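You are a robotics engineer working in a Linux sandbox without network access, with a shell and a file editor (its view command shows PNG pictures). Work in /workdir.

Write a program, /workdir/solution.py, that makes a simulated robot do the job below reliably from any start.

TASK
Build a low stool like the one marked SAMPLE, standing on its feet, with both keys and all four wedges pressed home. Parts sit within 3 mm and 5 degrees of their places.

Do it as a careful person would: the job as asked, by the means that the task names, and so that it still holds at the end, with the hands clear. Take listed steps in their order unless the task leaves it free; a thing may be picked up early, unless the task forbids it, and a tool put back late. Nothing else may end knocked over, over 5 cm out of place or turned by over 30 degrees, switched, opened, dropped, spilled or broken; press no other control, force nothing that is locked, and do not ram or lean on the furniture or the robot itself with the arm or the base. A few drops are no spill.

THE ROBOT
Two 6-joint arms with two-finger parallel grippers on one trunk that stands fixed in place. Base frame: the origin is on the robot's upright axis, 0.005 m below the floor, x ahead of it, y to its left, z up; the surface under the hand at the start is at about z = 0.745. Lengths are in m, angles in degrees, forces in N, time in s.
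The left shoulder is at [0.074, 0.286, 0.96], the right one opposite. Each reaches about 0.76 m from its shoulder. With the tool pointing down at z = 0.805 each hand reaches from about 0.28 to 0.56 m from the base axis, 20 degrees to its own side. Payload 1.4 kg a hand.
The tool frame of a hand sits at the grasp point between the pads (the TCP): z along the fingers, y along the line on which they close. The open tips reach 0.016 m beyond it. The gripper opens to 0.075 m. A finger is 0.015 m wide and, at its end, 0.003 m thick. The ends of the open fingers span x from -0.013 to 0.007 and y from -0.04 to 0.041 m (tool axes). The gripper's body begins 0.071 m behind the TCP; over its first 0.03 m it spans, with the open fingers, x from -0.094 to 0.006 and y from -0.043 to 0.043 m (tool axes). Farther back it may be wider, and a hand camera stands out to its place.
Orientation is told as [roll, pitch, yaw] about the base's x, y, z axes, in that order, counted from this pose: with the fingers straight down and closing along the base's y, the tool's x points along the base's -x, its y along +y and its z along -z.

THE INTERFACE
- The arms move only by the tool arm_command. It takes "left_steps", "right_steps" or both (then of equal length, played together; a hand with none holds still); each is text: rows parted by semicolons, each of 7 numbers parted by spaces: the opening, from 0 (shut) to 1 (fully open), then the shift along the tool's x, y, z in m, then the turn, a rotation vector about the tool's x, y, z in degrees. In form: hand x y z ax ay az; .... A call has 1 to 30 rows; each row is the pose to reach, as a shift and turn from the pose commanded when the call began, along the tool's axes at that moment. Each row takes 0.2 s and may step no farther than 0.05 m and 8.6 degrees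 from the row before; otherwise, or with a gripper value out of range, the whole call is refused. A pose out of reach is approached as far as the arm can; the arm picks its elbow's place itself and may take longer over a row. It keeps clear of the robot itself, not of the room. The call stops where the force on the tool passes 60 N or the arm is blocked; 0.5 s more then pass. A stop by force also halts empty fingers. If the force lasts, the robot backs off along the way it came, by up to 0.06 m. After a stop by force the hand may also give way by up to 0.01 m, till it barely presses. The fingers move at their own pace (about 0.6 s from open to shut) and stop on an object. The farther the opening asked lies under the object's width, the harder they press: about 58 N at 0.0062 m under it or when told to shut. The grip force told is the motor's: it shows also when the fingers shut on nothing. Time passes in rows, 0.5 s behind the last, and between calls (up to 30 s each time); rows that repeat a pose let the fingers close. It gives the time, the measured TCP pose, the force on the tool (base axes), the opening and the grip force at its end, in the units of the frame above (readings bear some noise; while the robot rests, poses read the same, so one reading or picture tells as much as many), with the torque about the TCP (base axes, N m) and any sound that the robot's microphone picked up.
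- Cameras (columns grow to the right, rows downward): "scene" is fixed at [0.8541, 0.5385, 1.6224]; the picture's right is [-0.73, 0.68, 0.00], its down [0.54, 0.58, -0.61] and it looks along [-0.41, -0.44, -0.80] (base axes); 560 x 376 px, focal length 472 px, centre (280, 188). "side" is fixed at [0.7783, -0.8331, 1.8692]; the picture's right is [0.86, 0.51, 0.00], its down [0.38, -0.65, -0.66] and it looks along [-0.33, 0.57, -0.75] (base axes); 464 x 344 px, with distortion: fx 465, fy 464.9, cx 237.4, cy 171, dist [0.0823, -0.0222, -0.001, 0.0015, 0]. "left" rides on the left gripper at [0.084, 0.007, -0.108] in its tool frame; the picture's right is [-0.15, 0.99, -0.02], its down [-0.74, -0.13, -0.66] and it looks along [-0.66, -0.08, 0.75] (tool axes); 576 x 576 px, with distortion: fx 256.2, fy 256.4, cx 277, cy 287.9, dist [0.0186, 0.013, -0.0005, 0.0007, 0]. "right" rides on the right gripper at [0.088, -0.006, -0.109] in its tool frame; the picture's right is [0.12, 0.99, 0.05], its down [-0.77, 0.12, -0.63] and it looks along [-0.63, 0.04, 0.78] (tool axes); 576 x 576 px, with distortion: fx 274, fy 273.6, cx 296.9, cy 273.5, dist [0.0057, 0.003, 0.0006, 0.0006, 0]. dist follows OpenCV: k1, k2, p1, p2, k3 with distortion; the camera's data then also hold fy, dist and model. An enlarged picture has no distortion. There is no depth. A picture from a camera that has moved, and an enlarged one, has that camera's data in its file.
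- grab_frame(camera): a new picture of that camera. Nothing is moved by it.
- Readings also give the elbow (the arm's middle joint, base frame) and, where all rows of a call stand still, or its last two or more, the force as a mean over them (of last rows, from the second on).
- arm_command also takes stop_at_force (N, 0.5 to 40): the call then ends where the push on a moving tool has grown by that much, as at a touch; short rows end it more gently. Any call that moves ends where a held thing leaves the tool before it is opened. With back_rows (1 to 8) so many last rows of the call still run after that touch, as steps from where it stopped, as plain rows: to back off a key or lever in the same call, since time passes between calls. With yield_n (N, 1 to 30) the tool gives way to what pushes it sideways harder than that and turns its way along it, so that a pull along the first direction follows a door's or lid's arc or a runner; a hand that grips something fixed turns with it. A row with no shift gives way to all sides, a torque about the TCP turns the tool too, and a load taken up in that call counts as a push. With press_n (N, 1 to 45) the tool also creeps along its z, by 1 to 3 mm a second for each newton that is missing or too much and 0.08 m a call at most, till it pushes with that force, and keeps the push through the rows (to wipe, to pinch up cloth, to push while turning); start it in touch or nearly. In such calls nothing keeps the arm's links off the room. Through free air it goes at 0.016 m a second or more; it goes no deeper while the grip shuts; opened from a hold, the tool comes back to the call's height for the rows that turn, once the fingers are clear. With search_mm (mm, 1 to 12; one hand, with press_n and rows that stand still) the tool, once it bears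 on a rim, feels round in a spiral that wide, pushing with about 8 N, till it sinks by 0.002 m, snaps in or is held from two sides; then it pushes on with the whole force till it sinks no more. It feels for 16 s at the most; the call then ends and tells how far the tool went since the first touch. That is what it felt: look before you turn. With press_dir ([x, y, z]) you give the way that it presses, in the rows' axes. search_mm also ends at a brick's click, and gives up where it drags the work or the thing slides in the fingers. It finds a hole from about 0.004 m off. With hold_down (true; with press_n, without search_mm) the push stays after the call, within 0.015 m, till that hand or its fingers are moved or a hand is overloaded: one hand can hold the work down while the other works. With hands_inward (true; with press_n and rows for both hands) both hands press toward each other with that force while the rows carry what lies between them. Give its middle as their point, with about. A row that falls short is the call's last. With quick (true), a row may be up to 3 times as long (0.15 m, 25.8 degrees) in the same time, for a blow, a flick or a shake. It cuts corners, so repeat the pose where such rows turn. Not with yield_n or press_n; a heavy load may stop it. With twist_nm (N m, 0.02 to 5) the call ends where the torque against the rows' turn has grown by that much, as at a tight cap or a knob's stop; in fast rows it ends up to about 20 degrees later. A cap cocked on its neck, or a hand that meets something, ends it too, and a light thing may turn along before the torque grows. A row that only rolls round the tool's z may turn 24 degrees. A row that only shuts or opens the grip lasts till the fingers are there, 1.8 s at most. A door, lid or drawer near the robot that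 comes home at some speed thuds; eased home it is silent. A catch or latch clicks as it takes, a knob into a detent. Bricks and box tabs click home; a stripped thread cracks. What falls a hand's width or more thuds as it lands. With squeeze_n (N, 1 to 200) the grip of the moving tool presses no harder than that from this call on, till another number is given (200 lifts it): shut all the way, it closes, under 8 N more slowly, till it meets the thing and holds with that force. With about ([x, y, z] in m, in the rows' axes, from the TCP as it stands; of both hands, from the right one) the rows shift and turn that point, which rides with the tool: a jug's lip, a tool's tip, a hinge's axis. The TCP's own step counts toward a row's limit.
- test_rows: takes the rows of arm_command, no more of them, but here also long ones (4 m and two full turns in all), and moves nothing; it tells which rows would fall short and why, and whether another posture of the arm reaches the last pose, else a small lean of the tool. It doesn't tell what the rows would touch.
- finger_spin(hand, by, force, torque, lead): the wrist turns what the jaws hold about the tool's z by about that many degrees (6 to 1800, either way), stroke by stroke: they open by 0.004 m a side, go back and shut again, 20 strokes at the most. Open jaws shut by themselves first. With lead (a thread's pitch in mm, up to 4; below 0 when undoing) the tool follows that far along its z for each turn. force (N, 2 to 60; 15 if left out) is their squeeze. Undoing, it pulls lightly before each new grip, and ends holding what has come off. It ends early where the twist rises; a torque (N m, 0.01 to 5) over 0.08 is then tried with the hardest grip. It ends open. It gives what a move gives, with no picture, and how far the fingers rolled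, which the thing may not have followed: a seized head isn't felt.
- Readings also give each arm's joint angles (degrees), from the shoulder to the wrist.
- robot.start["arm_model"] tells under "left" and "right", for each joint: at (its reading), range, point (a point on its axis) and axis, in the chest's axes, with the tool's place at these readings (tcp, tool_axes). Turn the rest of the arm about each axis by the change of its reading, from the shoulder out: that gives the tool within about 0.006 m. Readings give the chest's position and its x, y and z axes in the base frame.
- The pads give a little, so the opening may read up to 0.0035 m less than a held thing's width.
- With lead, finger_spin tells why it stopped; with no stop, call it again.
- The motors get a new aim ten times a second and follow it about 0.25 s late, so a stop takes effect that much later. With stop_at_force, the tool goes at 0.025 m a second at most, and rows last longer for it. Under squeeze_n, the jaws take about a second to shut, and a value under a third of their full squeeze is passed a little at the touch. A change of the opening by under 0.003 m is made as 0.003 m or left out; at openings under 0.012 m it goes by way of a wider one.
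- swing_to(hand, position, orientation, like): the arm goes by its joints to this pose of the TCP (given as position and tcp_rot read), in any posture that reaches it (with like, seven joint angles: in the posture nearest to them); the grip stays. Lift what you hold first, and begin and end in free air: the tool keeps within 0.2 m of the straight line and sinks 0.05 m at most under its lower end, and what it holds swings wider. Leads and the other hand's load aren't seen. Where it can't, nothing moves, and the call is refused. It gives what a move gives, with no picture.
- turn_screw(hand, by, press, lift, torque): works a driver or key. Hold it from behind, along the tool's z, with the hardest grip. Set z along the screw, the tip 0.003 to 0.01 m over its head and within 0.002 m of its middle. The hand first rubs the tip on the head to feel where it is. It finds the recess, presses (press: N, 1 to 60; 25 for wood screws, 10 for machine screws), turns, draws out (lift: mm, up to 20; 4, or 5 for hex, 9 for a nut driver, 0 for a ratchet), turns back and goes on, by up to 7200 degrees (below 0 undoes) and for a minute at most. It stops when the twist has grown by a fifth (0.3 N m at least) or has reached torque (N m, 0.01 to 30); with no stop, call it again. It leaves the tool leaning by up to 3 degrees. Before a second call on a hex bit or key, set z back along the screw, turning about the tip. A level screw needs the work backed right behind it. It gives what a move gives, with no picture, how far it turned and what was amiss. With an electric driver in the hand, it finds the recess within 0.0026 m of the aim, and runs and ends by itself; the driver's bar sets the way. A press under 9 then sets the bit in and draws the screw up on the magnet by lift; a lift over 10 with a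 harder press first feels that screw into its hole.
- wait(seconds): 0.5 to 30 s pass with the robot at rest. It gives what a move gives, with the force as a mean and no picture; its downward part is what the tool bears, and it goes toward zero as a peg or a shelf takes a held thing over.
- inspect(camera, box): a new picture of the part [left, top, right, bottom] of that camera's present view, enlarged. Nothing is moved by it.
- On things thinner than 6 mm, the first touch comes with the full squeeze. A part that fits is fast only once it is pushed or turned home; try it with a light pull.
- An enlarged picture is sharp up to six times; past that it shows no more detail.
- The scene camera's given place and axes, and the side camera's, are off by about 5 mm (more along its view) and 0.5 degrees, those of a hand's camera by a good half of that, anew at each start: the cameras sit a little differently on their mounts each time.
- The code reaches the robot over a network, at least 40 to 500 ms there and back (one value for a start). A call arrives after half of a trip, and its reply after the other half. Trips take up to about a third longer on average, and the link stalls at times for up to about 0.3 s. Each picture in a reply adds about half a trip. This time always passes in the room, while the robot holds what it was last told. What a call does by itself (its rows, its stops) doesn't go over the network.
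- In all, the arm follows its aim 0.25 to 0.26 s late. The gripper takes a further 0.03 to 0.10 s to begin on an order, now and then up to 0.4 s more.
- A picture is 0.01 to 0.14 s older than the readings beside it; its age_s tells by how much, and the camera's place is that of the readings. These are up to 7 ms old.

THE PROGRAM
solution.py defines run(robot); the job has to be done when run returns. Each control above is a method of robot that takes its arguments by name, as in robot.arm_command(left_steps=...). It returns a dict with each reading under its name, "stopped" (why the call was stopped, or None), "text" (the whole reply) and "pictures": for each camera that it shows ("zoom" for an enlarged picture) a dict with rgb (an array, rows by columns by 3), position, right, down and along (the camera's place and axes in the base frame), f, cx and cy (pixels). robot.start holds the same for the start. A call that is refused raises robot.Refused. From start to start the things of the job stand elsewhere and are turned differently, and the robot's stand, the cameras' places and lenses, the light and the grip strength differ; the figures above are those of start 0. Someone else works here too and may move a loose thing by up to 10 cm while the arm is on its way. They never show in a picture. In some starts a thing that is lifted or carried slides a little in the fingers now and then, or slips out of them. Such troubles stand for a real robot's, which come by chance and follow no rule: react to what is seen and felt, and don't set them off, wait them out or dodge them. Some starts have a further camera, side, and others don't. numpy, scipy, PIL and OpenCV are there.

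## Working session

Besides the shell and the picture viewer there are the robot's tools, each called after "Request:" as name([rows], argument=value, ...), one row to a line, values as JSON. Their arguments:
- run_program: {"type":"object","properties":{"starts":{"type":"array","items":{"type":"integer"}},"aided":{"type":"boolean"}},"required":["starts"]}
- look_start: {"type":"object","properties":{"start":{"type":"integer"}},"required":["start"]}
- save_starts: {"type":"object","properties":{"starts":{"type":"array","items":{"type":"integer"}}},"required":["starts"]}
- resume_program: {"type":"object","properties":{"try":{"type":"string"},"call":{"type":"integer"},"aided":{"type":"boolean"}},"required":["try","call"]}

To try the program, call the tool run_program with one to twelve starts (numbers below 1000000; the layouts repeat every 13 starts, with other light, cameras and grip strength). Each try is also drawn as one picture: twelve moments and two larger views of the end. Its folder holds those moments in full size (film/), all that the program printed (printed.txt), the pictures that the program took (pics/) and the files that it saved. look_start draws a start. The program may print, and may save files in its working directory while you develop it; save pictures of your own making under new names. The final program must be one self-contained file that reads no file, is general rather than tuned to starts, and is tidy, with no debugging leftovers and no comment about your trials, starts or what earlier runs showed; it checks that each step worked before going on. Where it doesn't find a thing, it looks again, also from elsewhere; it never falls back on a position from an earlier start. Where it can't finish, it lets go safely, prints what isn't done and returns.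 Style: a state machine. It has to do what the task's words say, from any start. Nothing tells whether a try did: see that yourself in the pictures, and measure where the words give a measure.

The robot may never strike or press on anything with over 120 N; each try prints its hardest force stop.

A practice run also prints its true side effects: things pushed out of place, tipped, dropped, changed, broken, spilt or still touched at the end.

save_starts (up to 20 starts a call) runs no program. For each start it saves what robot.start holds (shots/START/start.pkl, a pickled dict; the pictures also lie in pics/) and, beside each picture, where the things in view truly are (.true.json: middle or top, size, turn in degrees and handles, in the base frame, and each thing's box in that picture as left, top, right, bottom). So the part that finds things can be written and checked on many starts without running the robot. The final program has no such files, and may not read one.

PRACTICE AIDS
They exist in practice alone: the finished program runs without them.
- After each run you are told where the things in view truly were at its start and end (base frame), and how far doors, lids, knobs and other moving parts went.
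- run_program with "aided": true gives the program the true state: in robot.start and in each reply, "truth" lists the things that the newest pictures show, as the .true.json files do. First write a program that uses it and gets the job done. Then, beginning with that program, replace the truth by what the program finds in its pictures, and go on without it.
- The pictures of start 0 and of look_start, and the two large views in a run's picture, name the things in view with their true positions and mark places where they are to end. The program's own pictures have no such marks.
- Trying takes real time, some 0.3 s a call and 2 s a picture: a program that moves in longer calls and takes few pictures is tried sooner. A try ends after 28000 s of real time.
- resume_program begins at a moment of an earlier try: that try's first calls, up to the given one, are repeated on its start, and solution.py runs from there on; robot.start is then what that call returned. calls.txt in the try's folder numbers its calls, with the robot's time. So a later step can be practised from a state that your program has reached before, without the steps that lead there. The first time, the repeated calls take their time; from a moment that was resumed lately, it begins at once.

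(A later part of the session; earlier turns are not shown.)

```bash
cd /workdir && cat src/j_job.py
```

```text
# ----------------------------------------------------------------------------
# The job
# ----------------------------------------------------------------------------

# Where the left hand looks round, as x, y, z, yaw and tilt; the right one mirrors it.
TOUR = ((0.38, 0.2, 0.96, 0, 0), (0.38, 0.2, 0.96, 100, -20), (0.3, 0.2, 0.96, 40, 45), (0.3, 0.2, 0.96, -80, 45),
        (0.46, 0.2, 0.96, -120, -20))
# For keys and wedges: how far the hole's rim lies above their place, and the axis along which they fit closely.
HOLES = {"key": (33.4, Y), "wedge": (14, X)}
# The rests from which a part can't be built in, with the degrees by which a hand may roll it toward the next one.
ROLLS = {("foot", 2): (70, 67), ("foot", 1): (55, 45), ("end", 2): (55, 45), ("board", 1): (55, 45),
         ("stretcher", 1): (70, 67), ("key", 1): (90,)}
# How many states may pass without progress; a setback counts as several.
PATIENCE, SETBACK = 140, 5


class Job:
    """A state machine: each state is a method that returns the next one."""

    def __init__(self, robot):
        self.rig = Rig(robot)
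        self.scene = self.rig.scene
        self.finder = Finder(self.rig)
        self.hands = Hands(self.rig)
        self.parts, self.slots = self.finder.parts, make_slots()
        self.planner, self.suspect, self.lost = None, None, {}
        self.surveyed = self.sited = self.levelled = self.threaded = False
        self.closings = self.progress = self.stalled = 0

    def run(self, state):
        """Go from state to state. Whatever fails leads to recovery, and a long lack of progress to giving up."""
        while state:
            if DEBUG: DEBUG.state(self, state)
            try:
                state = state()
            except Exception as setback:
                print("Setback in %s: %s" % (state.__name__, setback))
                if DEBUG: DEBUG.setback(self, setback)
                state, self.suspect = self.recover, getattr(setback, "thing", None)
                self.stalled += SETBACK
            progress = sum(bool(slot.part) + slot.driven for slot in self.slots) + self.sited + self.threaded
            self.stalled = 0 if progress > self.progress else self.stalled + 1
            self.progress = max(progress, self.progress)
            if state and self.stalled > PATIENCE:
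                return self.give_up()

    def next_step(self):
        """Check the work so far and choose what to do."""
        if not self.surveyed:
            return self.survey
        self.rig.heard = ""
        self.take_stock()
        slots, slot, arm = self.slots, self.next_slot(), self.carrier()
        if self.finder.missing():
            return self.search
        if self.planner is None:
            return self.measure_bench
        if self.overturned() and not arm:
            return self.tip_part
        if not self.sited:
            return self.choose_site
        if arm:
            fitting = {"end": self.set_end, "stretcher": self.fit_stretcher, "board": self.lay_board,
                       "key": self.start_pin, "wedge": self.start_pin}
            usable = arm.load.kind == slot.kind and arm.fumbles < 3 and self.planner.is_passable(arm, self.way(slot))
            return fitting.get(slot.kind, self.park) if usable else self.park
        if self.strayed_feet():
            return self.reclaim_feet
        if slot in slots[FEET] or self.planner.unready(self.layout()):
            return self.clear_site
        if slots[FIRST].part and not self.threaded:
            if self.planner.holder.load is None:
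                return self.hold_first_end
            if slots[STRETCHER].part and not self.levelled:
                return self.level_stretcher
            if slots[SECOND].part:
                return self.thread_second_end
        if self.proud_pins():
            return self.drive_key if self.proud_pins()[0].kind == "key" else self.drive_wedge
        if self.threaded and self.frame_is_open():
            return self.close_frame
        return self.fetch_part if slot else self.inspect_stool

    # -- where things are and belong -----------------------------------------

    def layout(self):
        return {part: part.world() for part in self.parts}

    def next_slot(self):
        return next((slot for slot in self.slots if slot.part is None), None)

    def slot_of(self, part):
        return next((slot for slot in self.slots if slot.part is part), None)

    def carrier(self):
        """The arm that holds a part which isn't built in yet."""
        return next((arm for arm in self.rig.arms.values() if arm.load and not self.slot_of(arm.load)), None)

    def home(self, slot, host=None):
        """A slot's pose at the site or, more closely, on the part that fills another slot."""
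        scale = self.scene.scale
        return (self.planner.site if host is None else host.part.world() @ inv(host.home(scale))) @ slot.home(scale)

    def seat(self, slot):
        return self.home(slot, slot.host)

    def way(self, slot):
        return self.seat(slot) @ inv(slot.home(self.scene.scale)) @ slot.way(self.scene.scale)

    def upright(self, slot, x=0.0, height=0.0):
        """A slot's pose at the site, shifted along the stool and upward."""
        return self.home(slot) @ self.hands.mm(x, 0, height)

    @staticmethod
    def offset(part, T):
        """Where a part is against a pose, in that pose's axes."""
        return (inv(T) @ part.world())[:3, 3]

    # -- taking stock --------------------------------------------------------

    def survey(self):
        """Find all things with the fixed cameras, then let each hand look round and learn where it truly is."""
        rig, hands, finder = self.rig, self.hands, self.finder
        for arm in rig.arms.values():
            hands.rest(arm, 0)
        views = [rig.picture(name) for name in (*rig.fixed_cameras, *HANDS)]
        for view in views[:len(rig.fixed_cameras)]:
            finder.find(view)
        hands.compare(views)
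        for view in views:
            finder.find(view)
        for arm in rig.arms.values():
            for x, y, z, yaw, tilt in TOUR:
                rig.travel(arm, tool_pose((x, y * arm.side, z), yaw * arm.side, tilt))
                view = rig.picture(arm.hand)
                hands.compare([view])
                finder.find(view)
            hands.rest(arm)
        self.surveyed = True
        return self.next_step

    def take_stock(self):
        """See with the fixed cameras whether the larger things are where they were."""
        def gone(report):
            return [node for node, (share, weight) in report.items() if share < 0.3 and weight > 15]

        views = [self.rig.picture(name) for name in self.rig.fixed_cameras]
        shifted_things = gone(self.hands.compare(views))
        if shifted_things:
            standing = [node for node in shifted_things if self.rig.bench in node.chain()]
            for node in gone(self.hands.compare(views, standing, 30)):
                self.lose(node)

    def lose(self, part):
        """Mark a part as missing, unless a hand or the closed frame has it."""
        held = [arm.load for arm in self.rig.arms.values()] + list(self.hands.towed)
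        framed = [slot.part for slot in self.slots[FRAME] if self.threaded]
        if part in self.parts and part.shape and part not in held + framed:
            if DEBUG: print('!! lost',part.kind,'[%d]'%self.rig.robot.n)
            self.lost[part] = part.parent, part.world()
            self.finder.show(part, False)

    def refile(self, part, parent, last):
        """A part found again keeps its slot only if it is about where it was; one that fell into its hole fills it."""
        if not self.slot_of(part) and self.is_in_hole(part):
            slot, parent = self.next_slot(), self.planner.stool
            slot.part, last = part, pose(part.world()[:3, 3], self.seat(slot)[:3, :3])
        T = min((part.world() @ flip for flip in FLIPS), key=lambda twin: angle_between(twin, last))
        slot, stayed = self.slot_of(part), is_near(T, last, 0.012, 15)
        if DEBUG: print('!! found',part.kind,'moved %.0f turned %.0f'%(1000*distance(T,last),angle_between(T,last)),'up',T[2,:3]*100,'low %.0f'%(1000*(heights(self.scene.solid(part,T[None]))[0]-self.rig.floor())),'[%d]'%self.rig.robot.n)
        if slot and (stayed or len(self.scene.family(part)) > 1):
            part.parent, part.T = parent, inv(parent.world()) @ T
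        elif slot:
            slot.part, slot.pushes, slot.driven = None, 0, False
            self.hands.towed = {foot: end for foot, end in self.hands.towed.items() if end is not part}

    def search(self):
        """Look for a missing thing with all cameras, then from nearer: where it was, where wood shows, and anywhere."""
        rig, hands, finder = self.rig, self.hands, self.finder
        thing = next(node for node in finder.missing() if node.parent not in finder.missing())
        shape = SHAPES[thing.kind]
        for arm in rig.free_arms():
            hands.rest(arm)
        views = [rig.picture(name) for name in (*rig.fixed_cameras, *HANDS)]
        hands.compare(views)
        for view in views:
            self.spot(view)
        strays = [stray for view in views for stray in finder.stray_wood(view, thing.kind)]
        strays.sort(key=lambda stray: -stray[0])
        spots = [point for _, point in strays] + [np.r_[rig.random.uniform((0.3, -0.5), (0.7, 0.6)), rig.floor()]]
        if thing in self.lost:
            last = apply(thing.world(), shape.middle * self.scene.scale)
            spots = sorted(spots, key=lambda point: np.linalg.norm(point - last))
            spots.insert(int(np.linalg.norm(spots[0] - last) < 0.12 and not self.slot_of(thing)), last)
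        if DEBUG: print('  spots',np.array(spots)*1000)
        for _ in range(3):
            if thing.shape or not spots:
                break
            self.search_near(thing, spots[0], 0.08 + 2 * shape.radius)
            spots = [point for point in spots if np.linalg.norm(point - spots[0]) > 0.05]
        for part in [part for part in self.lost if part.shape]:
            self.refile(part, *self.lost.pop(part))
        if thing.shape is None:
            raise Setback("the %s can't be found" % thing.kind)
        return self.next_step

    def spot(self, view):
        """Look for the missing things in a view, and closely at each lost part that turns up on its own."""
        hands, sought = self.hands, [part for part in self.lost if part.shape is None]
        self.finder.find(view, self.lost)
        for part in sought:
            if part.shape and part.parent is self.rig.bench and self.scene.family(part) == [part]:
                views = hands.pictures([], hands.middle(part), 3 * part.shape.radius) or [view]
                self.finder.confirm(part, views)
                hands.compare(views)

    def search_near(self, thing, point, span):
        outlines, views = {}, []
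        for views in self.hands.look_round(point, span):
            self.hands.compare(views)
            self.spot(views[0])
            if thing.shape:
                return
            outlines.update({tuple(view.camera.world()[:3, 3].round(1)): view.frozen() for view in views})
        if thing in self.parts and views:
            self.finder.find_fallen(thing, list(outlines.values()), views, point)
            if thing.shape:
                self.hands.compare(views, [thing])

    # -- setbacks ------------------------------------------------------------

    def recover(self):
        self.levelled = False
        for arm in self.rig.arms.values():
            self.free_hand(arm)
        if self.closings:
            self.hands.unsettle(self.planner.stool, 5)
        self.lose(self.suspect)
        return self.next_step

    def free_hand(self, arm):
        """Find out what a hand still holds, and get it clear of the work."""
        rig, hands, part = self.rig, self.hands, arm.load
        rig.relax(arm)
        held = arm.width > arm.gripped - 0.004
        if part is None:
            if rig.room(arm, [arm.joints()], arm.width, rig.things())[0] < 0.015:
                hands.withdraw(arm)
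        elif part.kind in PINS and (self.slot_of(part) or (held and self.has_entered(arm))):
            self.leave_pin(arm)
        elif held:
            hands.back_out(arm)
        else:
            hands.let_slip(arm)
            self.lose(part)
            hands.withdraw(arm)

    def park(self):
        """Set a load down that can't be used as it is held."""
        arm = self.carrier()
        part = arm.load
        self.hands.shed(arm, self.planner.parking(arm))
        self.lose(part)
        return self.next_step

    def give_up(self):
        """Let go of everything safely and tell what isn't done."""
        def let_go(arm):
            if arm is self.carrier():
                self.hands.shed(arm, self.planner.parking(arm))
            elif arm.load:
                (self.leave_pin if arm.load.kind in PINS else self.leave_end)(arm)

        def retire(arm):
            if arm.load is None:
                self.hands.rest(arm)

        for step, arm in itertools.product((self.free_hand, let_go, let_go, retire), self.rig.arms.values()):
            try:
                step(arm)
            except Exception as setback:
                print("Setback in letting go: %s" % setback)
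        self.report()

    def report(self):
        def is_off(slot):
            T = self.home(slot, self.slots[STRETCHER]) if self.threaded else self.home(slot)
            return not is_near(slot.part.world(), T, 0.003, 5)

        faults = {"not found": self.finder.missing(),
                  "not built in": [slot for slot in self.slots if slot.part is None],
                  "not pressed home": self.proud_pins(),
                  "not in its place": [slot for slot in self.slots if slot.part and is_off(slot)]}
        lines = ["%s: %s" % (fault, ", ".join(thing.kind for thing in things))
                 for fault, things in faults.items() if things]
        print("Not done; %s." % "; ".join(lines) if lines else "Done: the stool is built.")

    # -- bringing parts ------------------------------------------------------

    def measure_bench(self):
        edge = self.finder.near_edge([self.rig.picture(name) for name in self.rig.fixed_cameras])
        self.planner = Planner(self.rig, self.parts, self.slots, edge)
        return self.tip_part if self.overturned() else self.choose_site

    def overturned(self):
        loose = [part for part in self.parts if part.parent is self.rig.bench]
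        return [part for part in loose if (part.kind, rest_of(part.kind, part.world())) in ROLLS]

    def tip_part(self):
        """Roll a part that lies on a wrong face onto the next one, with both hands free for that."""
        planner, part = self.planner, self.overturned()[0]
        if planner.holder.load:
            self.leave_end(planner.holder)
        rolls = ROLLS[part.kind, rest_of(part.kind, part.world())]
< truncated lines 317-538 >
...fault=0) > 0.0018)

    def close_frame(self):
        """Both hands push the ends home on the stretcher and let go."""
        hands, planner, slots, scale = self.hands, self.planner, self.slots, self.scene.scale
        ends, stretcher = {planner.holder: slots[FIRST], planner.builder: slots[SECOND]}, slots[STRETCHER].part
        for arm, slot in ends.items():
            if arm.load is None:
                self.take_end(slot, 0)
        self.squeeze(1.5, 2, 0.004)
        for force in (4, 8, 14)[min(self.closings, 2):]:
            self.squeeze(0, force, 0.001)
            self.squeeze(-1, 0, 0.001)
            hands.watch(ends, [arm.load for arm in ends])
            if DEBUG: print('   gaps',np.array(self.gaps())*1000)
            if sum(self.gaps()) < 0.003:
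                break
        self.closings, hands.towed = self.closings + 1, {}
        self.scene.loosen(planner.stool, (4, 4, 0), (0, 0, 2))
        for arm, slot in ends.items():
            hands.release(arm, planner.stool, slot.home(scale), (2, 0.4, 0.1), (0.2, 1.2, 0.8))
            self.scene.reset(slot.host.part, planner.stool, slot.host.home(scale), (2, 0.6, 0.01), (0.01, 0.01, 1))
        self.jolt()
        for arm in ends:
            hands.withdraw(arm)
        hands.watch(ends, [slot.part for slot in slots[FIRST:SECOND + 1]], hands.middle(stretcher), 0.35)
        if DEBUG: print('   gaps',np.array(self.gaps())*1000)
        return self.next_step

    def squeeze(self, height, force, step):
        """Push both ends against the stretcher's shoulders, their feet a little ahead."""
        hands, planner, goals = self.hands, self.planner, {}
        for arm, slot, side in ((planner.holder, self.slots[FIRST], 1), (planner.builder, self.slots[SECOND], -1)):
            mortise = self.upright(slot, 0, 54 + height)
            T = mortise @ pose(R=rot(Y, -side)) @ hands.mm(0, 0, -54)
            goals[arm] = hands.tool_for(arm, T), arm.yielding(side * force * mortise[:3, 0], mortise[:3, 3])
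        self.rig.glide_both(goals, step)
        if DEBUG: print('   closed',[a.force for a in goals],[np.degrees(rotvec(inv(planner.site)@a.load.world())) for a in goals])

    # -- keys, boards and wedges ---------------------------------------------

    def jolt(self):
        """Allow that the stool has slid and that its joints have worked; the stretcher rests in its mortises."""
        hands, stool = self.hands, self.planner.stool
        hands.unsettle(stool, 1.5)
        for slot in self.slots:
            if slot.kind == "stretcher":
                resting = slot.home(self.scene.scale) @ hands.mm(0, 0, -0.4)
                self.scene.reset(slot.part, stool, resting, (0.01, 0.01, 0.3), (0.5, 0.15, 0.01))
            elif slot.part and not (slot.kind == "key" and slot.driven):
                self.scene.loosen(slot.part, (0.4, 0.15, 0.1), (0.1, 0.3, 0.2))

    def start_pin(self):
        """Start a key or wedge in its hole: tilted, one edge of its tip dips in and is slid against the wall."""
        rig, hands, planner = self.rig, self.hands, self.planner
        slot, arm = self.next_slot(), self.carrier()
        (rim, tight), host = HOLES[slot.kind], slot.host.part

        def at(height, aside=0.0, tilt=0.0):
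            gap = np.sign(slot.lean) * (self.gaps()[int(slot.lean > 0)] / 2 - 0.0006)
            tip = self.seat(slot) @ pose(gap * X) @ hands.mm(*height * Z + aside * tight)
            return tip @ pose(R=rot(np.cross(Z, tight), tilt))

        def has_room(T, slack=0.0):
            tool = hands.tool_for(arm, T)
            return (arm.leeway(tool) > 1
                    and rig.room(arm, [inverse(arm.hand, tool)], arm.gripped + slack, rig.things())[0] > 0.001)

        mouth = at(rim)[:3, 3]
        if DEBUG: pin = arm.load
        hands.carry(arm, at(rim + 16) @ hands.mm(6 * np.sign(slot.lean), 0, 0), [host])
        tilts = [next((side * tilt for tilt in (11, 8, 5) if has_room(at(rim - 5, 0, side * tilt))), 2 * side)
                 for side in (1, -1)]
        for tilt in sorted(tilts, key=abs, reverse=True) * 3:
            side = np.sign(tilt)
            self.jolt()
            hands.line_up(arm, lambda: at(rim + 5, -2.5 * side, tilt), [host], mouth)
            if DEBUG: print('   lined up',tilt,self.offset(pin, at(rim))*1000,arm.force)
            wall = 2 * side * planner.site[:3, :3] @ tight
            steps = ((-2.5, -2.5, 0 * Z), (-2, 0.5, wall - Z), (-0.7, 0.5, wall - Z), (-6, 0.5, wall - 2 * Z))
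            hands.bring(arm, *[at(rim + height, aside * side, tilt) for height, aside, _ in steps], step=0.001,
                        forces=[force for _, _, force in steps])
            if DEBUG: print('   slid',self.offset(pin, at(rim))*1000,arm.force)
            hands.bring(arm, at(rim - 8), step=0.005, forces=[-4 * Z])
            if DEBUG: print('   straight',self.offset(pin, at(rim))*1000,arm.force)
            rig.relax(arm)
            if self.has_entered(arm):
                break
        else:
            raise Setback("the %s doesn't go into its hole" % slot.kind)
        levels = range(27, 5 if slot.kind == "key" else -1, -3)
        deepest = min(itertools.takewhile(lambda height: has_room(at(height - 1), 0.008), levels), default=27)
        rig.sink(arm, mouth, hands.tool_for(arm, at(deepest))[2, 3], 22 if slot.kind == "key" else 6)
        if deepest == 0:
            rig.press(arm, mouth)
        rig.relax(arm)
        self.leave_pin(arm)
        return self.next_step

    def is_in_hole(self, pin, slack=0.0):
        """Whether a part is a key or wedge with its tip in the next hole, or within some slack of that."""
        slot = self.next_slot()
        if slot is None or slot.kind != pin.kind or pin.kind not in PINS:
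            return False
        *aside, height = self.offset(pin, self.seat(slot) @ self.hands.mm(0, 0, HOLES[pin.kind][0]))
        if DEBUG: print('   seen',np.r_[aside,height]*1000)
        return height < slack - 0.0012 and math.hypot(*aside) < slack + 0.008 and tilt_of(pin.world()) < 30

    def has_entered(self, arm):
        """See whether a hand's load has entered the next hole; then it counts as built in and mustn't be pulled."""
        hands, slot, pin = self.hands, self.next_slot(), arm.load
        if self.is_in_hole(pin, 0.02):
            self.jolt()
            hands.unsettle(pin, 0.5)
            hands.compare(hands.pictures([arm], pin.world()[:3, 3] + 0.006 * Z), [slot.host.part, pin])
            if self.is_in_hole(pin) or "snap" in self.rig.heard:
                slot.part = pin
        return self.slot_of(pin) is not None

    def leave_pin(self, arm):
        hands, planner, pin = self.hands, self.planner, arm.load
        self.slot_of(pin).driven = "snap" in self.rig.heard
        hands.release(arm, planner.stool, inv(planner.site) @ pin.world(), (1, 0.5, 1.5), (1.5, 2, 1), 0.01)
        hands.withdraw(arm, 0.03)
        self.jolt()
        hands.examine(arm, pin)
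        if DEBUG: print('   pin',self.offset(pin, self.seat(self.slot_of(pin)))*1000,np.degrees(rotvec(inv(self.seat(self.slot_of(pin)))@pin.world())))

    def height(self, slot):
        """How far a key or wedge stands above its place."""
        return self.offset(slot.part, self.seat(slot))[2]

    def head(self, slot):
        return apply(slot.part.world(), SHAPES[slot.kind].high * Z * self.scene.scale)

    def proud_pins(self):
        """The slots whose key or wedge isn't home yet."""
        return [slot for slot in self.slots if slot.kind in PINS and slot.part and not slot.driven]

    def poise(self, slot):
        """Put shut fingertips just over a key or wedge; return the arm, and its tool's pose for any such height."""
        rig, planner, pin = self.rig, self.planner, slot.part

        def above(height):
            return pose(self.head(slot) + height * Z, planner.site[:3, :3])

        way = np.array([above(height) for height in (0.02, 0, -0.001 - self.height(slot))])
        plan = planner.approach(make_pokes(), way, rig.things([pin]))
        if DEBUG: DEBUG.plan(pin, plan)
        self.hands.go(plan.arm, above(0.02) @ plan.grasp, 0.0)
        self.hands.watch([plan.arm], [pin])
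        rig.glide(plan.arm, above(0.004) @ plan.grasp)
        rig.settle(plan.arm, above(0.004) @ plan.grasp, 0.0012)
        slot.pushes += 1
        return plan.arm, lambda height: above(height) @ plan.grasp

    def ease_off(self, arm, slot, over):
        """Raise the fingertips off a key or wedge and see how far it has gone."""
        pin = slot.part
        pin.T = pin.T @ pose(min(arm.tool.T[2, 3] + arm.force[2] / FLEX - over(0)[2, 3], 0) * Z)
        self.scene.loosen(pin, (0.5, 0.2, 2), (0.5, 1.5, 0.5))
        self.rig.relax(arm)
        self.rig.glide(arm, over(0.025))
        self.jolt()
        self.hands.examine(arm, pin)
        if DEBUG: print('   pin',self.offset(pin, self.seat(slot))*1000,np.degrees(rotvec(inv(self.seat(slot))@pin.world())))

    def drive_key(self):
        """A key has no firm stop: it is pressed nearly home, then on by short strokes with a look after each."""
        rig, slot = self.rig, self.proud_pins()[0]

        def way():
            """Downward, righting the key and leaning it on its end, which keeps its tip out of the mortise."""
            aim = self.seat(slot) @ self.hands.mm(-6 * np.sign(slot.lean), 0, 64)
            return np.clip((aim[:3, 3] - self.head(slot)) * (30, 30, 0), -0.3, 0.3) - Z

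        arm, over = self.poise(slot)
        travel = max(self.height(slot) - 0.005, 0.25 * self.height(slot))
        level, force = rig.sink(arm, self.head(slot), over(-travel)[2, 3], 40, way())
        self.ease_off(arm, slot, over)
        slot.limit = max(slot.limit, force) + 8
        # Once eased, a key may slide under much less force than before, so the strokes begin well short of it.
        level, force, idle = level + max(0.0004 * force, 0.001), 0.6 * force, 0
        for _ in range(35):
            height = self.height(slot)
            if height < 0.0004 or force > (48 if height < 0.002 else min(slot.limit, 48 if height < 0.012 else 40)):
                break
            level -= min(height * min(0.2 + 0.05 * idle, 0.8), 0.004)
            T, lead = arm.bearing(lifted(over(0), level - over(0)[2, 3]), force * way(), self.head(slot))
            rig.glide(arm, over(0.004), T, T, T, T, step=0.005, leads=[share * lead for share in (0, 0, 0.5, 0.85, 1)])
            if DEBUG: print('      sink left %.1f force %s'%(1000*(arm.tool.T[2, 3]-level),arm.force))
            force = max(arm.force[2], 0)
            self.ease_off(arm, slot, over)
            idle = idle + 1 if self.height(slot) > height - 0.0004 else 0
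        slot.driven = self.height(slot) < 0.0004 * min(slot.pushes, 6)
        self.hands.withdraw(arm, 0.02)
        return self.next_step if slot.driven or self.height(slot) < 0.002 else self.square_key

    def square_key(self):
        """Free a key that has stuck, by pinching it flat against its end."""
        rig, hands, slot = self.rig, self.hands, self.proud_pins()[0]
        end = self.slots[FIRST if slot.lean < 0 else SECOND].part

        def astride(height):
            return end.world() @ hands.mm(8 * np.sign(slot.lean), 0, 96 + height)

        plan = self.planner.approach(make_clamps(), np.array([astride(height) for height in (50, 25, 0)]), rig.things())
        if DEBUG: DEBUG.plan(end, plan)
        hands.go(plan.arm, astride(50) @ plan.grasp, plan.opening)
        hands.watch([plan.arm], [end])
        rig.glide(plan.arm, astride(0) @ plan.grasp)
        rig.settle(plan.arm, astride(0) @ plan.grasp, 0.0015)
        rig.set_grip(plan.arm, 0, 5)
        rig.set_grip(plan.arm, plan.opening)
        hands.withdraw(plan.arm)
        self.jolt()
        self.scene.loosen(slot.part, (1, 0.2, 0.5), (0.5, 2, 1.5))
        hands.examine(plan.arm, slot.part, [end])
        if DEBUG: print('   pin',self.offset(slot.part, self.seat(slot))*1000,np.degrees(rotvec(inv(self.seat(slot))@slot.part.world())))
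        return self.next_step

    def drive_wedge(self):
        """Press a wedge harder and harder till it snaps home."""
        rig, slot = self.rig, self.proud_pins()[0]
        arm, over = self.poise(slot)
        rig.sink(arm, self.head(slot), over(-self.height(slot))[2, 3], 6)
        snapped = rig.press(arm, self.head(slot))
        self.ease_off(arm, slot, over)
        slot.driven = snapped or (slot.pushes > 1 and self.height(slot) < 0.0006)
        self.hands.withdraw(arm, 0.02)
        return self.next_step

    def lay_board(self):
        hands, planner, scale = self.hands, self.planner, self.scene.scale
        slot, arm = self.next_slot(), self.carrier()
        board, ends = arm.load, [self.slots[index].part for index in (FIRST, SECOND)]

        def home(height=0):
            a, b = ((end.world() @ hands.mm(0, slot.place[1], 110 + height))[:3, 3] for end in ends)
            return flat_pose(*(a + b) / 2, math.degrees(math.atan2(*(b - a)[1::-1])))

        def proud():
            return max((inv(home()) @ board.world() @ hands.mm(x, 0, 0))[2, 3] for x in (-95, 95))

        hands.carry(arm, home(38), ends)
        for _ in range(4):
            hands.line_up(arm, lambda: home(26), ends, [(home(20) @ hands.mm(x, 0, 0))[:3, 3] for x in (-95, 95)])
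            hands.bring(arm, home(10), step=0.003)
            self.jolt()
            hands.unsettle(board, 1.5)
            hands.watch([arm], [board])
            if DEBUG: print('   board',self.offset(board, home())*1000,proud()*1000,arm.force)
            if proud() < 0.016 * scale:
                hands.bring(arm, home(-3), step=0.003)
                if DEBUG: print('   board',self.offset(board, home())*1000,proud()*1000,arm.force)
                if proud() < 0.003:
                    break
        else:
            raise Setback("the board doesn't go over its tenons")
        self.rig.relax(arm)
        hands.release(arm, planner.stool, slot.home(scale), (0.5, 0.5, 1.5), (0.5, 1, 0.3), 0.009)
        slot.part = board
        hands.withdraw(arm)
        self.jolt()
        hands.watch([arm], [board], home()[:3, 3], 0.3)
        if DEBUG: print('   board',self.offset(board, home())*1000,proud()*1000,arm.force)
        return self.next_step

    def inspect_stool(self):
        """Look closely at both ends of the stool; a wedge that stands proud is pressed again."""
        hands = self.hands
        self.jolt()
        for key in self.slots[KEYS]:
            for views in hands.look_round(self.head(key), 0.18, 1):
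                hands.compare(views, [slot.part for slot in self.slots[WEDGES]])
        for slot in self.slots[WEDGES]:
            slot.driven = self.height(slot) < 0.001 or slot.pushes > 2
        if DEBUG: DEBUG.final(self)
        if self.proud_pins():
            return self.next_step
        for arm in self.rig.arms.values():
            hands.rest(arm)
        return self.report


def run(robot):
    job = Job(robot)
    job.run(job.survey)
```

```bash
cd /workdir && sed -n 310,540p src/j_job.py
```

```text
    def tip_part(self):
        """Roll a part that lies on a wrong face onto the next one, with both hands free for that."""
        planner, part = self.planner, self.overturned()[0]
        if planner.holder.load:
            self.leave_end(planner.holder)
        rolls = ROLLS[part.kind, rest_of(part.kind, part.world())]
        plan = planner.tipping(part, self.layout(), rolls) or planner.tug(part, self.layout())
        if plan is None:
            return self.drag_part
        self.hands.move(part, plan)
        return self.next_step

    def drag_part(self):
        """Draw a part that no hand can take into the open."""
        parts = self.overturned() or self.supply(self.next_slot())
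        for part in parts:
            plan = None if is_on_end(part.kind, part.world()) else self.planner.drag(part)
            if plan:
                self.hands.drag(part, plan)
                self.lose(part)
                return self.next_step
        raise Setback("no %s can be brought to its place" % parts[0].kind)

    def choose_site(self):
        if self.planner.choose_site() is None:
            raise Setback("there is no place to build the stool")
        self.sited = True
        return self.clear_site

    def clear_site(self):
        """Move one part off the site or one foot onto it."""
        feet = self.slots[FEET]
        move = self.planner.next_move(self.layout(), {slot.part: slot for slot in feet if slot.part})
        if move is None:
            if not self.slots[FIRST].part:
                self.sited, feet[0].part, feet[1].part = False, None, None
            raise Setback("the site can't be cleared")
        part, slot, plan = move
        self.hands.move(part, plan)
        if slot and distance(part.world(), plan.way[-1]) < 0.008:
            slot.part = part
        return self.next_step

    def strayed_feet(self):
        """The slots whose foot has been pushed off its place before its end came."""
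        bare = [end.host for end in (self.slots[FIRST], self.slots[SECOND]) if end.host.part and not end.part]
        return [slot for slot in bare if not is_near(slot.part.world(), self.home(slot), 0.015, 12)]

    def reclaim_feet(self):
        for slot in self.strayed_feet():
            slot.part = None
        return self.clear_site

    def supply(self, slot):
        return self.planner.supply(slot.kind, [part for part in self.parts if not self.slot_of(part)])

    def fetch_part(self):
        """Fetch a part that can go straight into the next slot."""
        rig, planner, slot = self.rig, self.planner, self.next_slot()
        way, arms = self.way(slot), planner.arms_for(slot.kind)
        for margin, part in itertools.product(MARGINS, self.supply(slot)):
            plan = planner.choose(slot.kind, part.world(), way, arms, rig.things([part]), rig.busy(), margin)
            if plan:
                self.hands.fetch(part, plan)
                return self.next_step
        return self.shift_part

    def shift_part(self):
        """No part can go straight into the next slot: move one toward a place from which it can."""
        planner, slot = self.planner, self.next_slot()
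        if slot is self.slots[STRETCHER] and planner.holder.load:
            self.leave_end(planner.holder)
        for part in self.supply(slot):
            plan = planner.aside(part, self.layout(), [slot]) or planner.tug(part, self.layout())
            if plan:
                self.hands.move(part, plan)
                return self.next_step if planner.delivery(part, part.world(), slot, self.layout()) else self.shift_part
        if planner.holder.load is None:
            return self.drag_part
        self.leave_end(planner.holder)
        return self.shift_part

    # -- the frame -----------------------------------------------------------

    def set_end(self):
        """Lower an end into its foot. The builder keeps hold of the second one, if it has it by its faces."""
        hands, slot, arm = self.hands, self.next_slot(), self.carrier()
        end, foot = arm.load, slot.host.part

        def home(height=0):
            return self.seat(slot) @ hands.mm(0, 0, height)

        hands.carry(arm, home(38), [foot])
        for _ in range(3):
            hands.line_up(arm, lambda: home(22), [foot], home()[:3, 3])
            hands.bring(arm, home(10), step=0.003)
            if self.offset(end, home())[2] < 0.0135:
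                hands.bring(arm, home(1.5), step=0.005)
                hands.unsettle(foot, 1)
                hands.watch([arm], [end, foot])
                if self.offset(end, home())[2] < 0.006:
                    break
        else:
            raise Setback("the end doesn't go into its foot")
        slot.part, hands.towed[foot], arm.way_out = end, end, None
        if slot is self.slots[FIRST] or abs(end.T[1, 0]) < 0.5:
            self.leave_end(arm)
        return self.next_step

    def leave_end(self, arm):
        """Let an end down in its foot and let go of it; a stretcher in it alone is first leant on the bench."""
        hands, end = self.hands, arm.load
        foot = self.slot_of(end).host.part
        lean = 14 * (len(self.scene.family(end)) > 1 and not self.threaded)
        hands.bring(arm, foot.world() @ hands.mm(21, 0, 0) @ pose(R=rot(Y, lean)) @ hands.mm(-21, 0, 23), step=0.003)
        hands.release(arm, foot, hands.mm(0, 0, 24), (0.3, 0.3, 0.1), (0.2, 1.2, 0.3))
        hands.towed.pop(foot, None)
        hands.unsettle(foot, 1.5)
        hands.withdraw(arm)
        hands.watch([arm], [end])

    def take_end(self, slot, shift):
        """Take a standing end by its faces, so that it can be brought to its slot shifted by some millimetres."""
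        end = slot.part
        for margin in MARGINS:
            plan = self.planner.hold(slot, end.world(), shift, self.rig.things([end]), margin)
            if plan:
                self.hands.take(end, plan)
                self.hands.towed[slot.host.part] = end
                return
        raise Setback("an end can't be held")

    def hold_first_end(self):
        """The holder takes the first end and draws it out, with its foot, to make room for the second."""
        hands, slot, holder = self.hands, self.slots[FIRST], self.planner.holder
        self.take_end(slot, -SPARE)
        self.levelled = False
        hands.bring(holder, lifted(slot.part.world(), 0.002), self.upright(slot, -SPARE, 2), step=0.008)
        hands.watch([holder], [slot.part], hands.middle(slot.part), 0.22)
        return self.next_step

    def thread(self, home, host, mouth, depth):
        """The builder slides its load along the stretcher's tenon till it is within some millimetres of home."""
        rig, hands, scale = self.rig, self.hands, self.scene.scale
        arm, holder = self.planner.builder, self.planner.holder
        for _ in range(3):
            hands.line_up(arm, lambda: home(61), [host], mouth, [holder])
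            held, left = holder.tool.T, 56
            for force in (0, 0, 3, 6, 9):
                push = force * home(0)[:3, 0]
                goal = home(max(left - 14, 36) if left > 46 else depth - 5)
                if force:
                    rig.glide_both({arm: (hands.tool_for(arm, goal), arm.yielding(-push, mouth)),
                                    holder: (held, holder.yielding(push, mouth))}, 0.002)
                    rig.relax(arm, holder)
                else:
                    hands.bring(arm, goal, step=0.003)
                hands.watch([arm, holder], [arm.load, host])
                left = self.offset(arm.load, home(0))[0] * 1000 / scale
                if DEBUG: print('   thread',force,self.offset(arm.load, home(0))*1000,np.degrees(rotvec(inv(home(0))@arm.load.world())),arm.force,holder.force)
                if left < depth:
                    return
                if left > 53.5:
                    break
        raise Setback("the stretcher doesn't go into an end")

    def fit_stretcher(self):
        hands, arm, holder = self.hands, self.planner.builder, self.planner.holder
        end, stretcher = holder.load, arm.load

        def home(out, height=0):
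            return end.world() @ hands.mm(95 + out, 0, 32 + height)

        mouth = (end.world() @ hands.mm(10, 0, 54))[:3, 3]
        hands.carry(arm, home(SPARE + 10, 10))
        hands.watch([holder], [end], mouth, 0.2)
        self.thread(home, end, mouth, 2)
        self.rig.relax(arm)
        sagging = hands.mm(0, 0, 54) @ pose(R=rot(Y, 2)) @ hands.mm(95, 0, -22)
        hands.release(arm, end, sagging, (1, 1.5, 2), (0.5, 1.3, 1.2))
        self.slots[STRETCHER].part, self.levelled = stretcher, False
        hands.withdraw(arm, 0.06)
        hands.unsettle(end, 1)
        hands.watch([arm, holder], [stretcher], hands.middle(stretcher), 0.3)
        return self.next_step

    def level_stretcher(self):
        """The holder leans the first end back till the stretcher's free tip is a little above its final height."""
        hands, slots, holder = self.hands, self.slots, self.planner.holder
        end, stretcher = slots[FIRST].part, slots[STRETCHER].part
        for _ in range(4):
            level, tip = self.upright(slots[STRETCHER], -SPARE, 3), hands.mm(141, 0, 22)
            point = (level @ tip)[:3, 3]
            self.rig.settle(holder, level @ inv(end.T @ stretcher.T), 0.002, point)
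            self.scene.loosen(stretcher, 0.3, 0.3)
            hands.watch([holder], [stretcher], point, 0.25)
            miss = (stretcher.world() @ tip)[:3, 3] - point
            if DEBUG: print('   tip miss',miss*1000)
            if -0.002 < miss[2] < 0.004 and np.linalg.norm(miss) < 0.006:
                self.levelled = True
                return self.next_step
        raise Setback("the stretcher can't be held level")

    def thread_second_end(self):
        """Slide the second end, with its foot, over the stretcher's tip."""
        hands, arm, stretcher = self.hands, self.planner.builder, self.slots[STRETCHER].part

        def home(out):
            T = stretcher.world()
            x, y, _ = (T @ hands.mm(95, 0, 0))[:3, 3]
            return flat_pose(x, y, 0, yaw_of(T)) @ hands.mm(out, 0, 0) @ pose((T @ hands.mm(141, 0, -31.5))[2, 3] * Z)

        if arm.load is None:
            self.take_end(self.slots[SECOND], -24)
        self.thread(home, stretcher, (stretcher.world() @ hands.mm(141, 0, 22))[:3, 3], 46)
        self.threaded, arm.way_out = True, None
        return self.close_frame

    def gaps(self):
        """How far each end stands off the stretcher's shoulder."""
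        stretcher, mortise = self.slots[STRETCHER], self.hands.mm(0, 0, 54)
        return [np.sign(slot.place[0]) * (inv(self.home(slot, stretcher)) @ slot.part.world() @ mortise)[0, 3]
                for slot in (self.slots[FIRST], self.slots[SECOND])]

    def frame_is_open(self):
        """Whether an end is still held, or stands so far off that it would be in its key's way."""
        unkeyed = [gap for gap, key in zip(self.gaps(), self.slots[KEYS]) if key.part is None]
        return bool(self.hands.towed) or (self.closings < 4 and max(unkeyed, default=0) > 0.0018)

    def close_frame(self):
```

```bash
cd /workdir && sed -n 1,330p src/h_plan.py
```

```text
# ----------------------------------------------------------------------------
# Choosing grasps, the building site and places to put parts aside
# ----------------------------------------------------------------------------

PAD = np.array([0.0015, 0.0, 0.010])
SPARE = 66  # how many millimetres the first end is drawn out till the second one stands
MOVE = 2.5  # the cost of putting a part down and taking it up again


def both_ways(*values):
    return sorted({sign * value for value in values for sign in (1, -1)})


# For each kind: the axis on which the fingers close, the width there, and the pads' places with their costs.
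PINCHES = {
    "foot": [(0, 42, [((0, y, 7), (y / 45) ** 2) for y in both_ways(0, 20, 40, 60)])],
    "board": [(1, 56, [((x, 0, 7), (x / 45) ** 2) for x in both_ways(0, 25, 50, 75, 120)])],
    "stretcher": [(1, 24, [((x, 0, 20), (x / 60) ** 2) for x in both_ways(0, 25, 50, 70, 125)])],
    "end": [(0, 20, [((0, y, 90), (y / 45) ** 2) for y in both_ways(0, 25, 48)]),
            (1, 30, [((0, y, 121), 1.2) for y in both_ways(34)])],
    "key": [(1, 10, [((0, 0, 55), 0.0)]), (0, 16.5, [((0, 0, 57), 1.0)])],
    "wedge": [(0, 19, [((0, 0, 28), 0.0)]), (1, 6.6, [((0, 0, 31), 6.0)])],
}
# The same for parts that have fallen over.
FALLEN_PINCHES = {
    **PINCHES,
    "foot": [(2, 24, [((-11, y, 12), (y / 30) ** 2) for y in both_ways(0, 25, 50)]),
             (0, 42, [((0, y, 4), (y / 30) ** 2) for y in both_ways(0, 25, 50)])],
    "board": [(2, 18, [((x, 16, 9), (x / 30) ** 2) for x in both_ways(0, 25, 50, 75)])],
    "stretcher": [(2, 44, [((x, 8, 22), (x / 30) ** 2) for x in both_ways(0, 25, 50, 75)])],
    "end": [(0, 20, [((0, 52, z), (z / 45 - 1.2) ** 2) for z in (15, 54, 93)]),
            (1, 50.6, [((-3, y, z), 0.0) for y in both_ways(37.7) for z in (49, 59)]),
            (2, 56.6, [((-5, y, 10.3), 1.0) for y in both_ways(0, 4)]),
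            (1, 70, [((0, 0, -8), 1.2)]), PINCHES["end"][1]],
}
TILTS = (-30, -15, 0, 8, 16, 24, 32, 40, 46, 52)
FLIPS = (np.eye(4), HALF_TURN)

# The degrees that the joints and the metres that the hand should have to spare: as a rule, and at a pinch.
Margin = collections.namedtuple("Margin", "leeway room")
MARGINS = Margin(2.5, 0.001), Margin(0.5, -0.0012)

Grasps = collections.namedtuple("Grasps", "T width cost")
Plan = collections.namedtuple("Plan", "arm flip grasp width opening way")


@functools.lru_cache(maxsize=64)
def make_grasps(kind, scale, rest):
    """Tool poses in the frame of a part that rests in some way, with the widths between the pads and the costs."""
    found, fingers = [], {side: finger_shape(side) for side in (1, -1)}
    lie = lying_pose(SHAPES[kind], scale, RESTS[kind][rest])
    clear = 0.0023 if rest and kind in PINS else 0.0038

    def is_free(T, opening):
        jaws = (Solid(finger, 1.0, T[None] @ pose(side * opening / 2 * Y)) for side, finger in fingers.items())
        return all(clearances(jaw, [Solid(SHAPES[kind], scale, lie)], 0.002) > 0.0015 for jaw in jaws)

    for axis, width, places in (FALLEN_PINCHES if rest else PINCHES)[kind]:
        if abs(lie[2, axis]) < 0.5:
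            for (point, cost), side, tilt in itertools.product(places, (0, 180), TILTS + (-38,) * (rest > 0)):
                yaw = side + 90 * (abs(lie[0, axis]) > 0.5)
                T = tool_pose(apply(lie, np.array(point) * scale / 1000), yaw, tilt) @ pose(-PAD)
                T = lifted(T, max(clear - apply(T, fingers[1].corners)[:, 2].min(), 0))
                if not rest or (tilt < 50 and is_free(T, width * scale / 1000 + 0.012)):
                    found.append((inv(lie) @ T, width * scale / 1000, cost + (tilt / 32) ** 2))
    return Grasps(*(np.array([row[i] for row in found]).reshape(shape) for i, shape in enumerate(((-1, 4, 4), -1, -1))))


def make_pokes():
    """Tool poses that put the shut fingertips on the origin, or a little beside it along x."""
    found = []
    for yaw, tilt, x in itertools.product((0, 90, 180, 270), TILTS, (0, -3, 3)):
        tip = (0.0015 + 0.0055 * np.sign(tilt), 0, 0.016)
        T = tool_pose((x / 1000, 0, 0), yaw, tilt) @ pose(np.negative(tip))
        found.append((T, 0.0, (x / 6) ** 2 + (tilt / 32) ** 2))
    return Grasps(*map(np.array, zip(*found)))


def make_touches():
    """Tool poses that put the lowest point of the shut fingertips on the origin, leaning in any way."""
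    found = []
    for yaw, tilt, roll in itertools.product(range(0, 360, 20), range(-30, 46, 15), both_ways(0, 18, 36, 50)):
        T = tool_pose((0, 0, 0), yaw, tilt) @ pose(R=rot(X, roll))
        tip = (0.0015, 0, 0.016) - np.sign(T[2, :3].round(2)) * (0.0055, 0.0022, 0)
        found.append((T @ pose(-tip), 0.0, (tilt ** 2 + roll ** 2) / 45 ** 2))
    return Grasps(*map(np.array, zip(*found)))


def make_clamps():
    """Tool poses that put the open fingers astride the origin, closing along x."""
    found = [(tool_pose((0, 0, 0), yaw, tilt) @ pose(-PAD), 0.056, (tilt / 32) ** 2)
             for yaw in (90, 270) for tilt in TILTS]
    return Grasps(*map(np.array, zip(*found)))


class Slot:
    """A place in the stool, in millimetres, with the offsets along which its part comes and the slot that hosts it."""

    def __init__(self, kind, place, *offsets, lean=0.0, host=None):
        self.kind, self.place, self.offsets, self.part = kind, np.array(place, float), np.array(offsets, float), None
        self.lean, self.host, self.pushes, self.limit, self.driven = lean, host, 0, 0.0, False

    def home(self, scale):
        return pose(self.place * scale / 1000, rot(Y, self.lean))

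    def way(self, scale):
        return np.array([self.home(scale) @ pose(offset * scale / 1000) for offset in self.offsets])


def make_slots():
    """The stool's places in the order of building."""
    feet = [Slot("foot", (x, 0, 0), (0, 0, 40), (0, 0, 0)) for x in (-95, 95)]
    first = Slot("end", (-95, 0, 24), (0, 0, 35), (0, 0, 0), host=feet[0])
    stretcher = Slot("stretcher", (0, 0, 56), (6, 0, 10), (-SPARE, 0, 0))
    second = Slot("end", (95, 0, 24), (0, 0, 35), (-24, 0, 0), (0, 0, 0), host=feet[1])
    keys = [Slot("key", (109.8 * side, 0, 59.6), (0, 0, 44), (0, 0, 24), lean=3.6 * side, host=stretcher)
            for side in (-1, 1)]
    boards = [Slot("board", (0, y, 134), (0, 0, 32), (0, 0, 0)) for y in (-34, 34)]
    wedges = [Slot("wedge", (end.place[0], y, 138), (0, 0, 24), (0, 0, 6), host=end)
              for end in (first, second) for y in (-34, 34)]
    return [*feet, first, stretcher, second, *keys, *boards, *wedges]


# Where the slots stand in that order. The threaded ones are filled while the first end is held.
FIRST, STRETCHER, SECOND = 2, 3, 4
FEET, FRAME, THREADED, KEYS, WEDGES = slice(2), slice(5), slice(3, 5), slice(5, 7), slice(9, 13)


def flat_poses(x, y, z, yaw):
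    poses = np.tile(np.eye(4), (len(x), 1, 1))
    poses[:, :3, :3] = Rotation.from_rotvec(np.outer(yaw, Z), degrees=True).as_matrix()
    poses[:, 0, 3], poses[:, 1, 3], poses[:, 2, 3] = x, y, z
    return poses


def is_on_end(kind, T):
    """Whether a part at a pose stands on its tip or stub, as it does in its rack."""
    return kind not in LOOSE and not rest_of(kind, T)


def way_down(spot):
    return np.array([lifted(spot, 0.04), spot])


def patch(low, high):
    """Points that cover a rectangle on the bench."""
    x, y = np.meshgrid(*(np.linspace(a, b, int((b - a) / 0.015) + 2) for a, b in zip(low[:2], high[:2])))
    return np.column_stack([x.ravel(), y.ravel(), np.zeros(x.size)])


def plan_gaps(points, poses, solids):
    """For each pose, how far the points stay from some solids as seen from above."""
    cell, origin = 0.002, WORK_AREA[0] - 0.2
    grid = np.ones(((WORK_AREA[1] + 0.2 - origin) / cell).astype(int)[::-1], np.uint8)
    for shape, size, T in solids:
        corners = (apply(T, shape.corners * size)[:, :2] - origin) / cell
        cv2.fillConvexPoly(grid, cv2.convexHull(corners.round().astype(np.int32)), 0)
    moved = points @ poses[:, :2, :3].transpose(0, 2, 1) + poses[:, None, :2, 3]
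    return lookup(cv2.distanceTransform(grid, cv2.DIST_L2, 5), (moved - origin) / cell).min(1) * cell


class Planner:
    def __init__(self, rig, parts, slots, edge):
        self.rig, self.scene, self.parts, self.slots, self.edge = rig, rig.scene, parts, slots, edge
        racked = np.mean([part.world()[:3, 3] for part in parts if part.kind not in LOOSE], axis=0)
        self.holder, self.builder = (rig.arms[hand] for hand in (HANDS if racked[1] < 0 else HANDS[::-1]))
        across = [apply(inv(edge) @ T, shape.corners * size)[:, 0] for shape, size, T in rig.things()]
        self.span = np.concatenate(across).min() - 0.03, np.concatenate(across).max() + 0.08
        self.stool = self.scene.add(Node("stool", rig.bench, np.eye(4)), 0, 0)
        self.holding = []

    @property
    def site(self):
        return self.stool.world()

    def grasps(self, kind, T=WORLD):
        return make_grasps(kind, round(self.scene.scale, 3), rest_of(kind, T))

    def solid(self, kind, T):
        return Solid(SHAPES[kind], self.scene.scale, T)

    def arms_for(self, kind):
        return [self.builder] if kind in ("end", "stretcher") else [self.builder, self.holder]

    # -- grasps --------------------------------------------------------------

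    def opening_for(self, arm, start, grasp, width, obstacles, margin):
        """How far to open the fingers to come down freely on a grasp, or None."""
        path = inverse(arm.hand, np.array([lifted(start @ grasp, h) for h in (0, 0.012, 0.025, 0.045)]))
        for slack in (0.02, 0.012):
            opening = min(width + slack, FULL_OPENING)
            if self.rig.room(arm, path, opening, obstacles, limit=0.003).min() > 0.0015 + margin.room / 2:
                return opening
        return None

    def choose(self, kind, start, way, arms, obstacles, wary=(), margin=MARGINS[0], flips=FLIPS):
        """The easiest plan to take a part, either way round, from a pose along a way; None if there is none.

        The arm stays clear of the obstacles, and well clear of the wary ones."""
        grasps, options = self.grasps(kind, start), []
        for arm, flip in itertools.product(arms, flips):
            poses = np.array([start, lifted(start, 0.045), *way @ flip])
            strains = arm.strain(poses[:, None] @ grasps.T, margin.leeway)
            costs = grasps.cost + strains[:2].max(0) + strains[2:].max(0)
            options += [(cost, arm, flip, flip @ T, width)
                        for cost, T, width in zip(costs, grasps.T, grasps.width) if np.isfinite(cost)]
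        best, around = (np.inf, None), [*obstacles, *wary, self.solid(kind, start)]
        for cost, arm, flip, grasp, width in sorted(options, key=lambda option: option[0])[:150]:
            path = inverse(arm.hand, way @ grasp)
            if cost < best[0] and self.rig.room(arm, path, width + 0.008, obstacles, limit=0.002).min() > margin.room:
                opening = self.opening_for(arm, start @ flip, grasp, width, around, margin)
                gap = min(clearances(body, wary, 0.05).min() for body, _ in arm.bodies(path, width + 0.02))
                if opening and gap > 0.009 + 3 * margin.room and cost + 40 * (0.05 - gap) < best[0]:
                    best = cost + 40 * (0.05 - gap), Plan(arm, flip, grasp, width, opening, way)
        return best[1]

    def approach(self, grasps, way, obstacles):
        """The easiest plan for an empty hand to follow a way in one of some poses."""
        for margin in MARGINS:
            strains = {arm: arm.strain(way[:, None] @ grasps.T, margin.leeway).max(0) for arm in self.rig.free_arms()}
            options = [(cost + strain, arm, T, width) for arm in strains
                       for strain, T, width, cost in zip(strains[arm], *grasps) if np.isfinite(strain)]
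            for _, arm, T, width in sorted(options, key=lambda option: option[0]):
                path = inverse(arm.hand, way @ T)
                if self.rig.room(arm, path, width, obstacles, limit=0.003).min() > 0.0015 + margin.room:
                    return Plan(arm, np.eye(4), T, width, width, way)
        raise Setback("no hand can get at a key or wedge")

    def hand_costs(self, arm, grasps, poses, obstacles, slack):
        """The costs of grasps, infinite where the hand alone would touch obstacles at one of a part's poses."""
        costs = grasps.cost.copy()
        for width in np.unique(grasps.width):
            own = np.flatnonzero(grasps.width == width)
            for body, extra in arm.hand_bodies((poses[:, None] @ grasps.T[own]).reshape(-1, 4, 4), width + slack):
                gaps = np.minimum(clearances(body, obstacles, 0.006), heights(body) - self.rig.floor()) - extra
                costs[own[gaps.reshape(len(poses), -1).min(0) < 0.0015]] = np.inf
        return costs

    def taking_costs(self, arm, kind, start, obstacles):
        """The costs of each grasp on a part that lies at a pose among obstacles."""
        grasps, poses = self.grasps(kind, start), np.array([start, lifted(start, 0.02), lifted(start, 0.045)])
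        return (self.hand_costs(arm, grasps, poses, obstacles + [self.solid(kind, start)], 0.012)
                + arm.strain(poses[::2, None] @ grasps.T).max(0))

    @staticmethod
    def lying_costs(arm, grasps, spots):
        """The costs of each grasp on a part at each of some free spots."""
        return grasps.cost + np.maximum(*(arm.strain(lifted(spots, h)[:, None] @ grasps.T) for h in (0, 0.045)))

    def twins(self, kind):
        """For each grasp, the one that it becomes when the part is turned by half a turn."""
        T = self.grasps(kind).T
        return np.abs((HALF_TURN @ T)[:, None] - T).sum((2, 3)).argmin(1)

    # -- the stages of the job, as they should come --------------------------

    def built(self, slot, site):
        """The solids of the stool just before a slot is filled."""
        scale, count = self.scene.scale, self.slots.index(slot)
        drawn = pose(-SPARE * scale / 1000 * X) if count in (STRETCHER, SECOND) else np.eye(4)
        return [self.solid(other.kind, site @ (drawn if other.place[0] <= 0 else np.eye(4)) @ other.home(scale))
                for other in self.slots[:count]]

    def supply(self, kind, parts):
        """The parts of a kind in the order of their use, which begins on the holder's side."""
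        shoulder = self.holder.links[0].T
        return sorted((part for part in parts if part.kind == kind), key=lambda part: distance(part.world(), shoulder))

    def waiting(self, slot, layout, part=None):
        """The solids around the stool just before a slot is filled, with the parts lying as a layout tells."""
        count = self.slots.index(slot)
        kinds = {other.kind for other in self.slots[count:]}
        gone = [other.part for other in self.slots[:count]] + [part]
        return self.rig.things(self.parts) + [self.solid(other.kind, T) for other, T in layout.items()
                                              if other.kind in kinds and other not in gone]

    def hold(self, slot, end, shift, obstacles, margin=MARGINS[0]):
        """A plan to bring an end from where it stands to its slot, shifted along the stool by some millimetres."""
        scale = self.scene.scale
        goal = self.site @ slot.home(scale) @ pose(shift * scale / 1000 * X)
        arm = self.holder if slot is self.slots[FIRST] else self.builder
        return self.choose("end", end, np.array([end, goal]), [arm], obstacles, (), margin, FLIPS[:1])

    def delivery(self, part, start, slot, layout):
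        """A plan that would take a part from a pose into a slot when its turn comes, or None."""
        scale = self.scene.scale
        obstacles = self.waiting(slot, layout, part) + self.built(slot, self.site)
        way = self.site @ slot.way(scale)
        wary = self.holding if slot in self.slots[THREADED] else []
        return self.choose(part.kind, start, way, self.arms_for(part.kind), obstacles, wary)

    # -- the site ------------------------------------------------------------

    def zone(self):
        """The rectangle, in the stool's frame, that building needs."""
        return np.array([(-141 - SPARE, -82, 0), (130, 82, 100)]) * self.scene.scale / 1000

    def on_bench(self, points, poses):
        """For each pose, how far the points lie within the bench's known part."""
        local = inv(self.edge) @ poses
        x, y = np.moveaxis(points @ local[:, :2, :3].transpose(0, 2, 1) + local[:, None, :2, 3], 2, 0)
        return np.minimum.reduce([y, x - self.span[0], self.span[1] - x]).min(1)

    def sites(self, layout):
        """Poses for the stool, the easiest first, judged by the arms' reach."""
        scale, floor = self.scene.scale, self.rig.floor()
        grid = np.meshgrid(np.arange(0.2, 0.65, 0.015), np.arange(-0.3, 0.31, 0.015), np.arange(0, 360, 10))
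        x, y, yaw = (axis.ravel() for axis in grid)
        sites = flat_poses(x, y, floor, yaw)
        feet = np.vstack([patch(*np.array([(x - 21, -82), (x + 21, 82)]) * scale / 1000) for x in (-95 - SPARE, 95)])
        sites = sites[self.on_bench(feet, sites) > 0]
        fixed = self.rig.things([part for part in self.parts if part.kind in LOOSE])
        room = np.minimum(self.on_bench(feet, sites) + 0.012, plan_gaps(patch(*self.zone()), sites, fixed))
        sites, costs = sites[room > 0.015], 0.05 / room[room > 0.015]

        def reach(arm, tools, own):
            """At each site, the least cost among some sequences of tool poses."""
            usable = np.flatnonzero(np.isfinite(own))
            totals = [(own[usable] + arm.strain(part[:, None, None] @ tools[:, usable]).max(1)).min(1, initial=np.inf)
                      for part in np.array_split(sites, len(sites) // 300 + 1)]
            return np.concatenate(totals)

        origin = pose(floor * Z)
        for slot in sorted(self.slots, key=lambda slot: -slot.place[2]):
            grasps, way = self.grasps(slot.kind), slot.way(scale)
            tools, kin = way[[0, -1], None] @ grasps.T, self.supply(slot.kind, layout)
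            if slot.kind not in LOOSE:
                kin = kin[[other for other in self.slots if other.kind == slot.kind].index(slot):]
```

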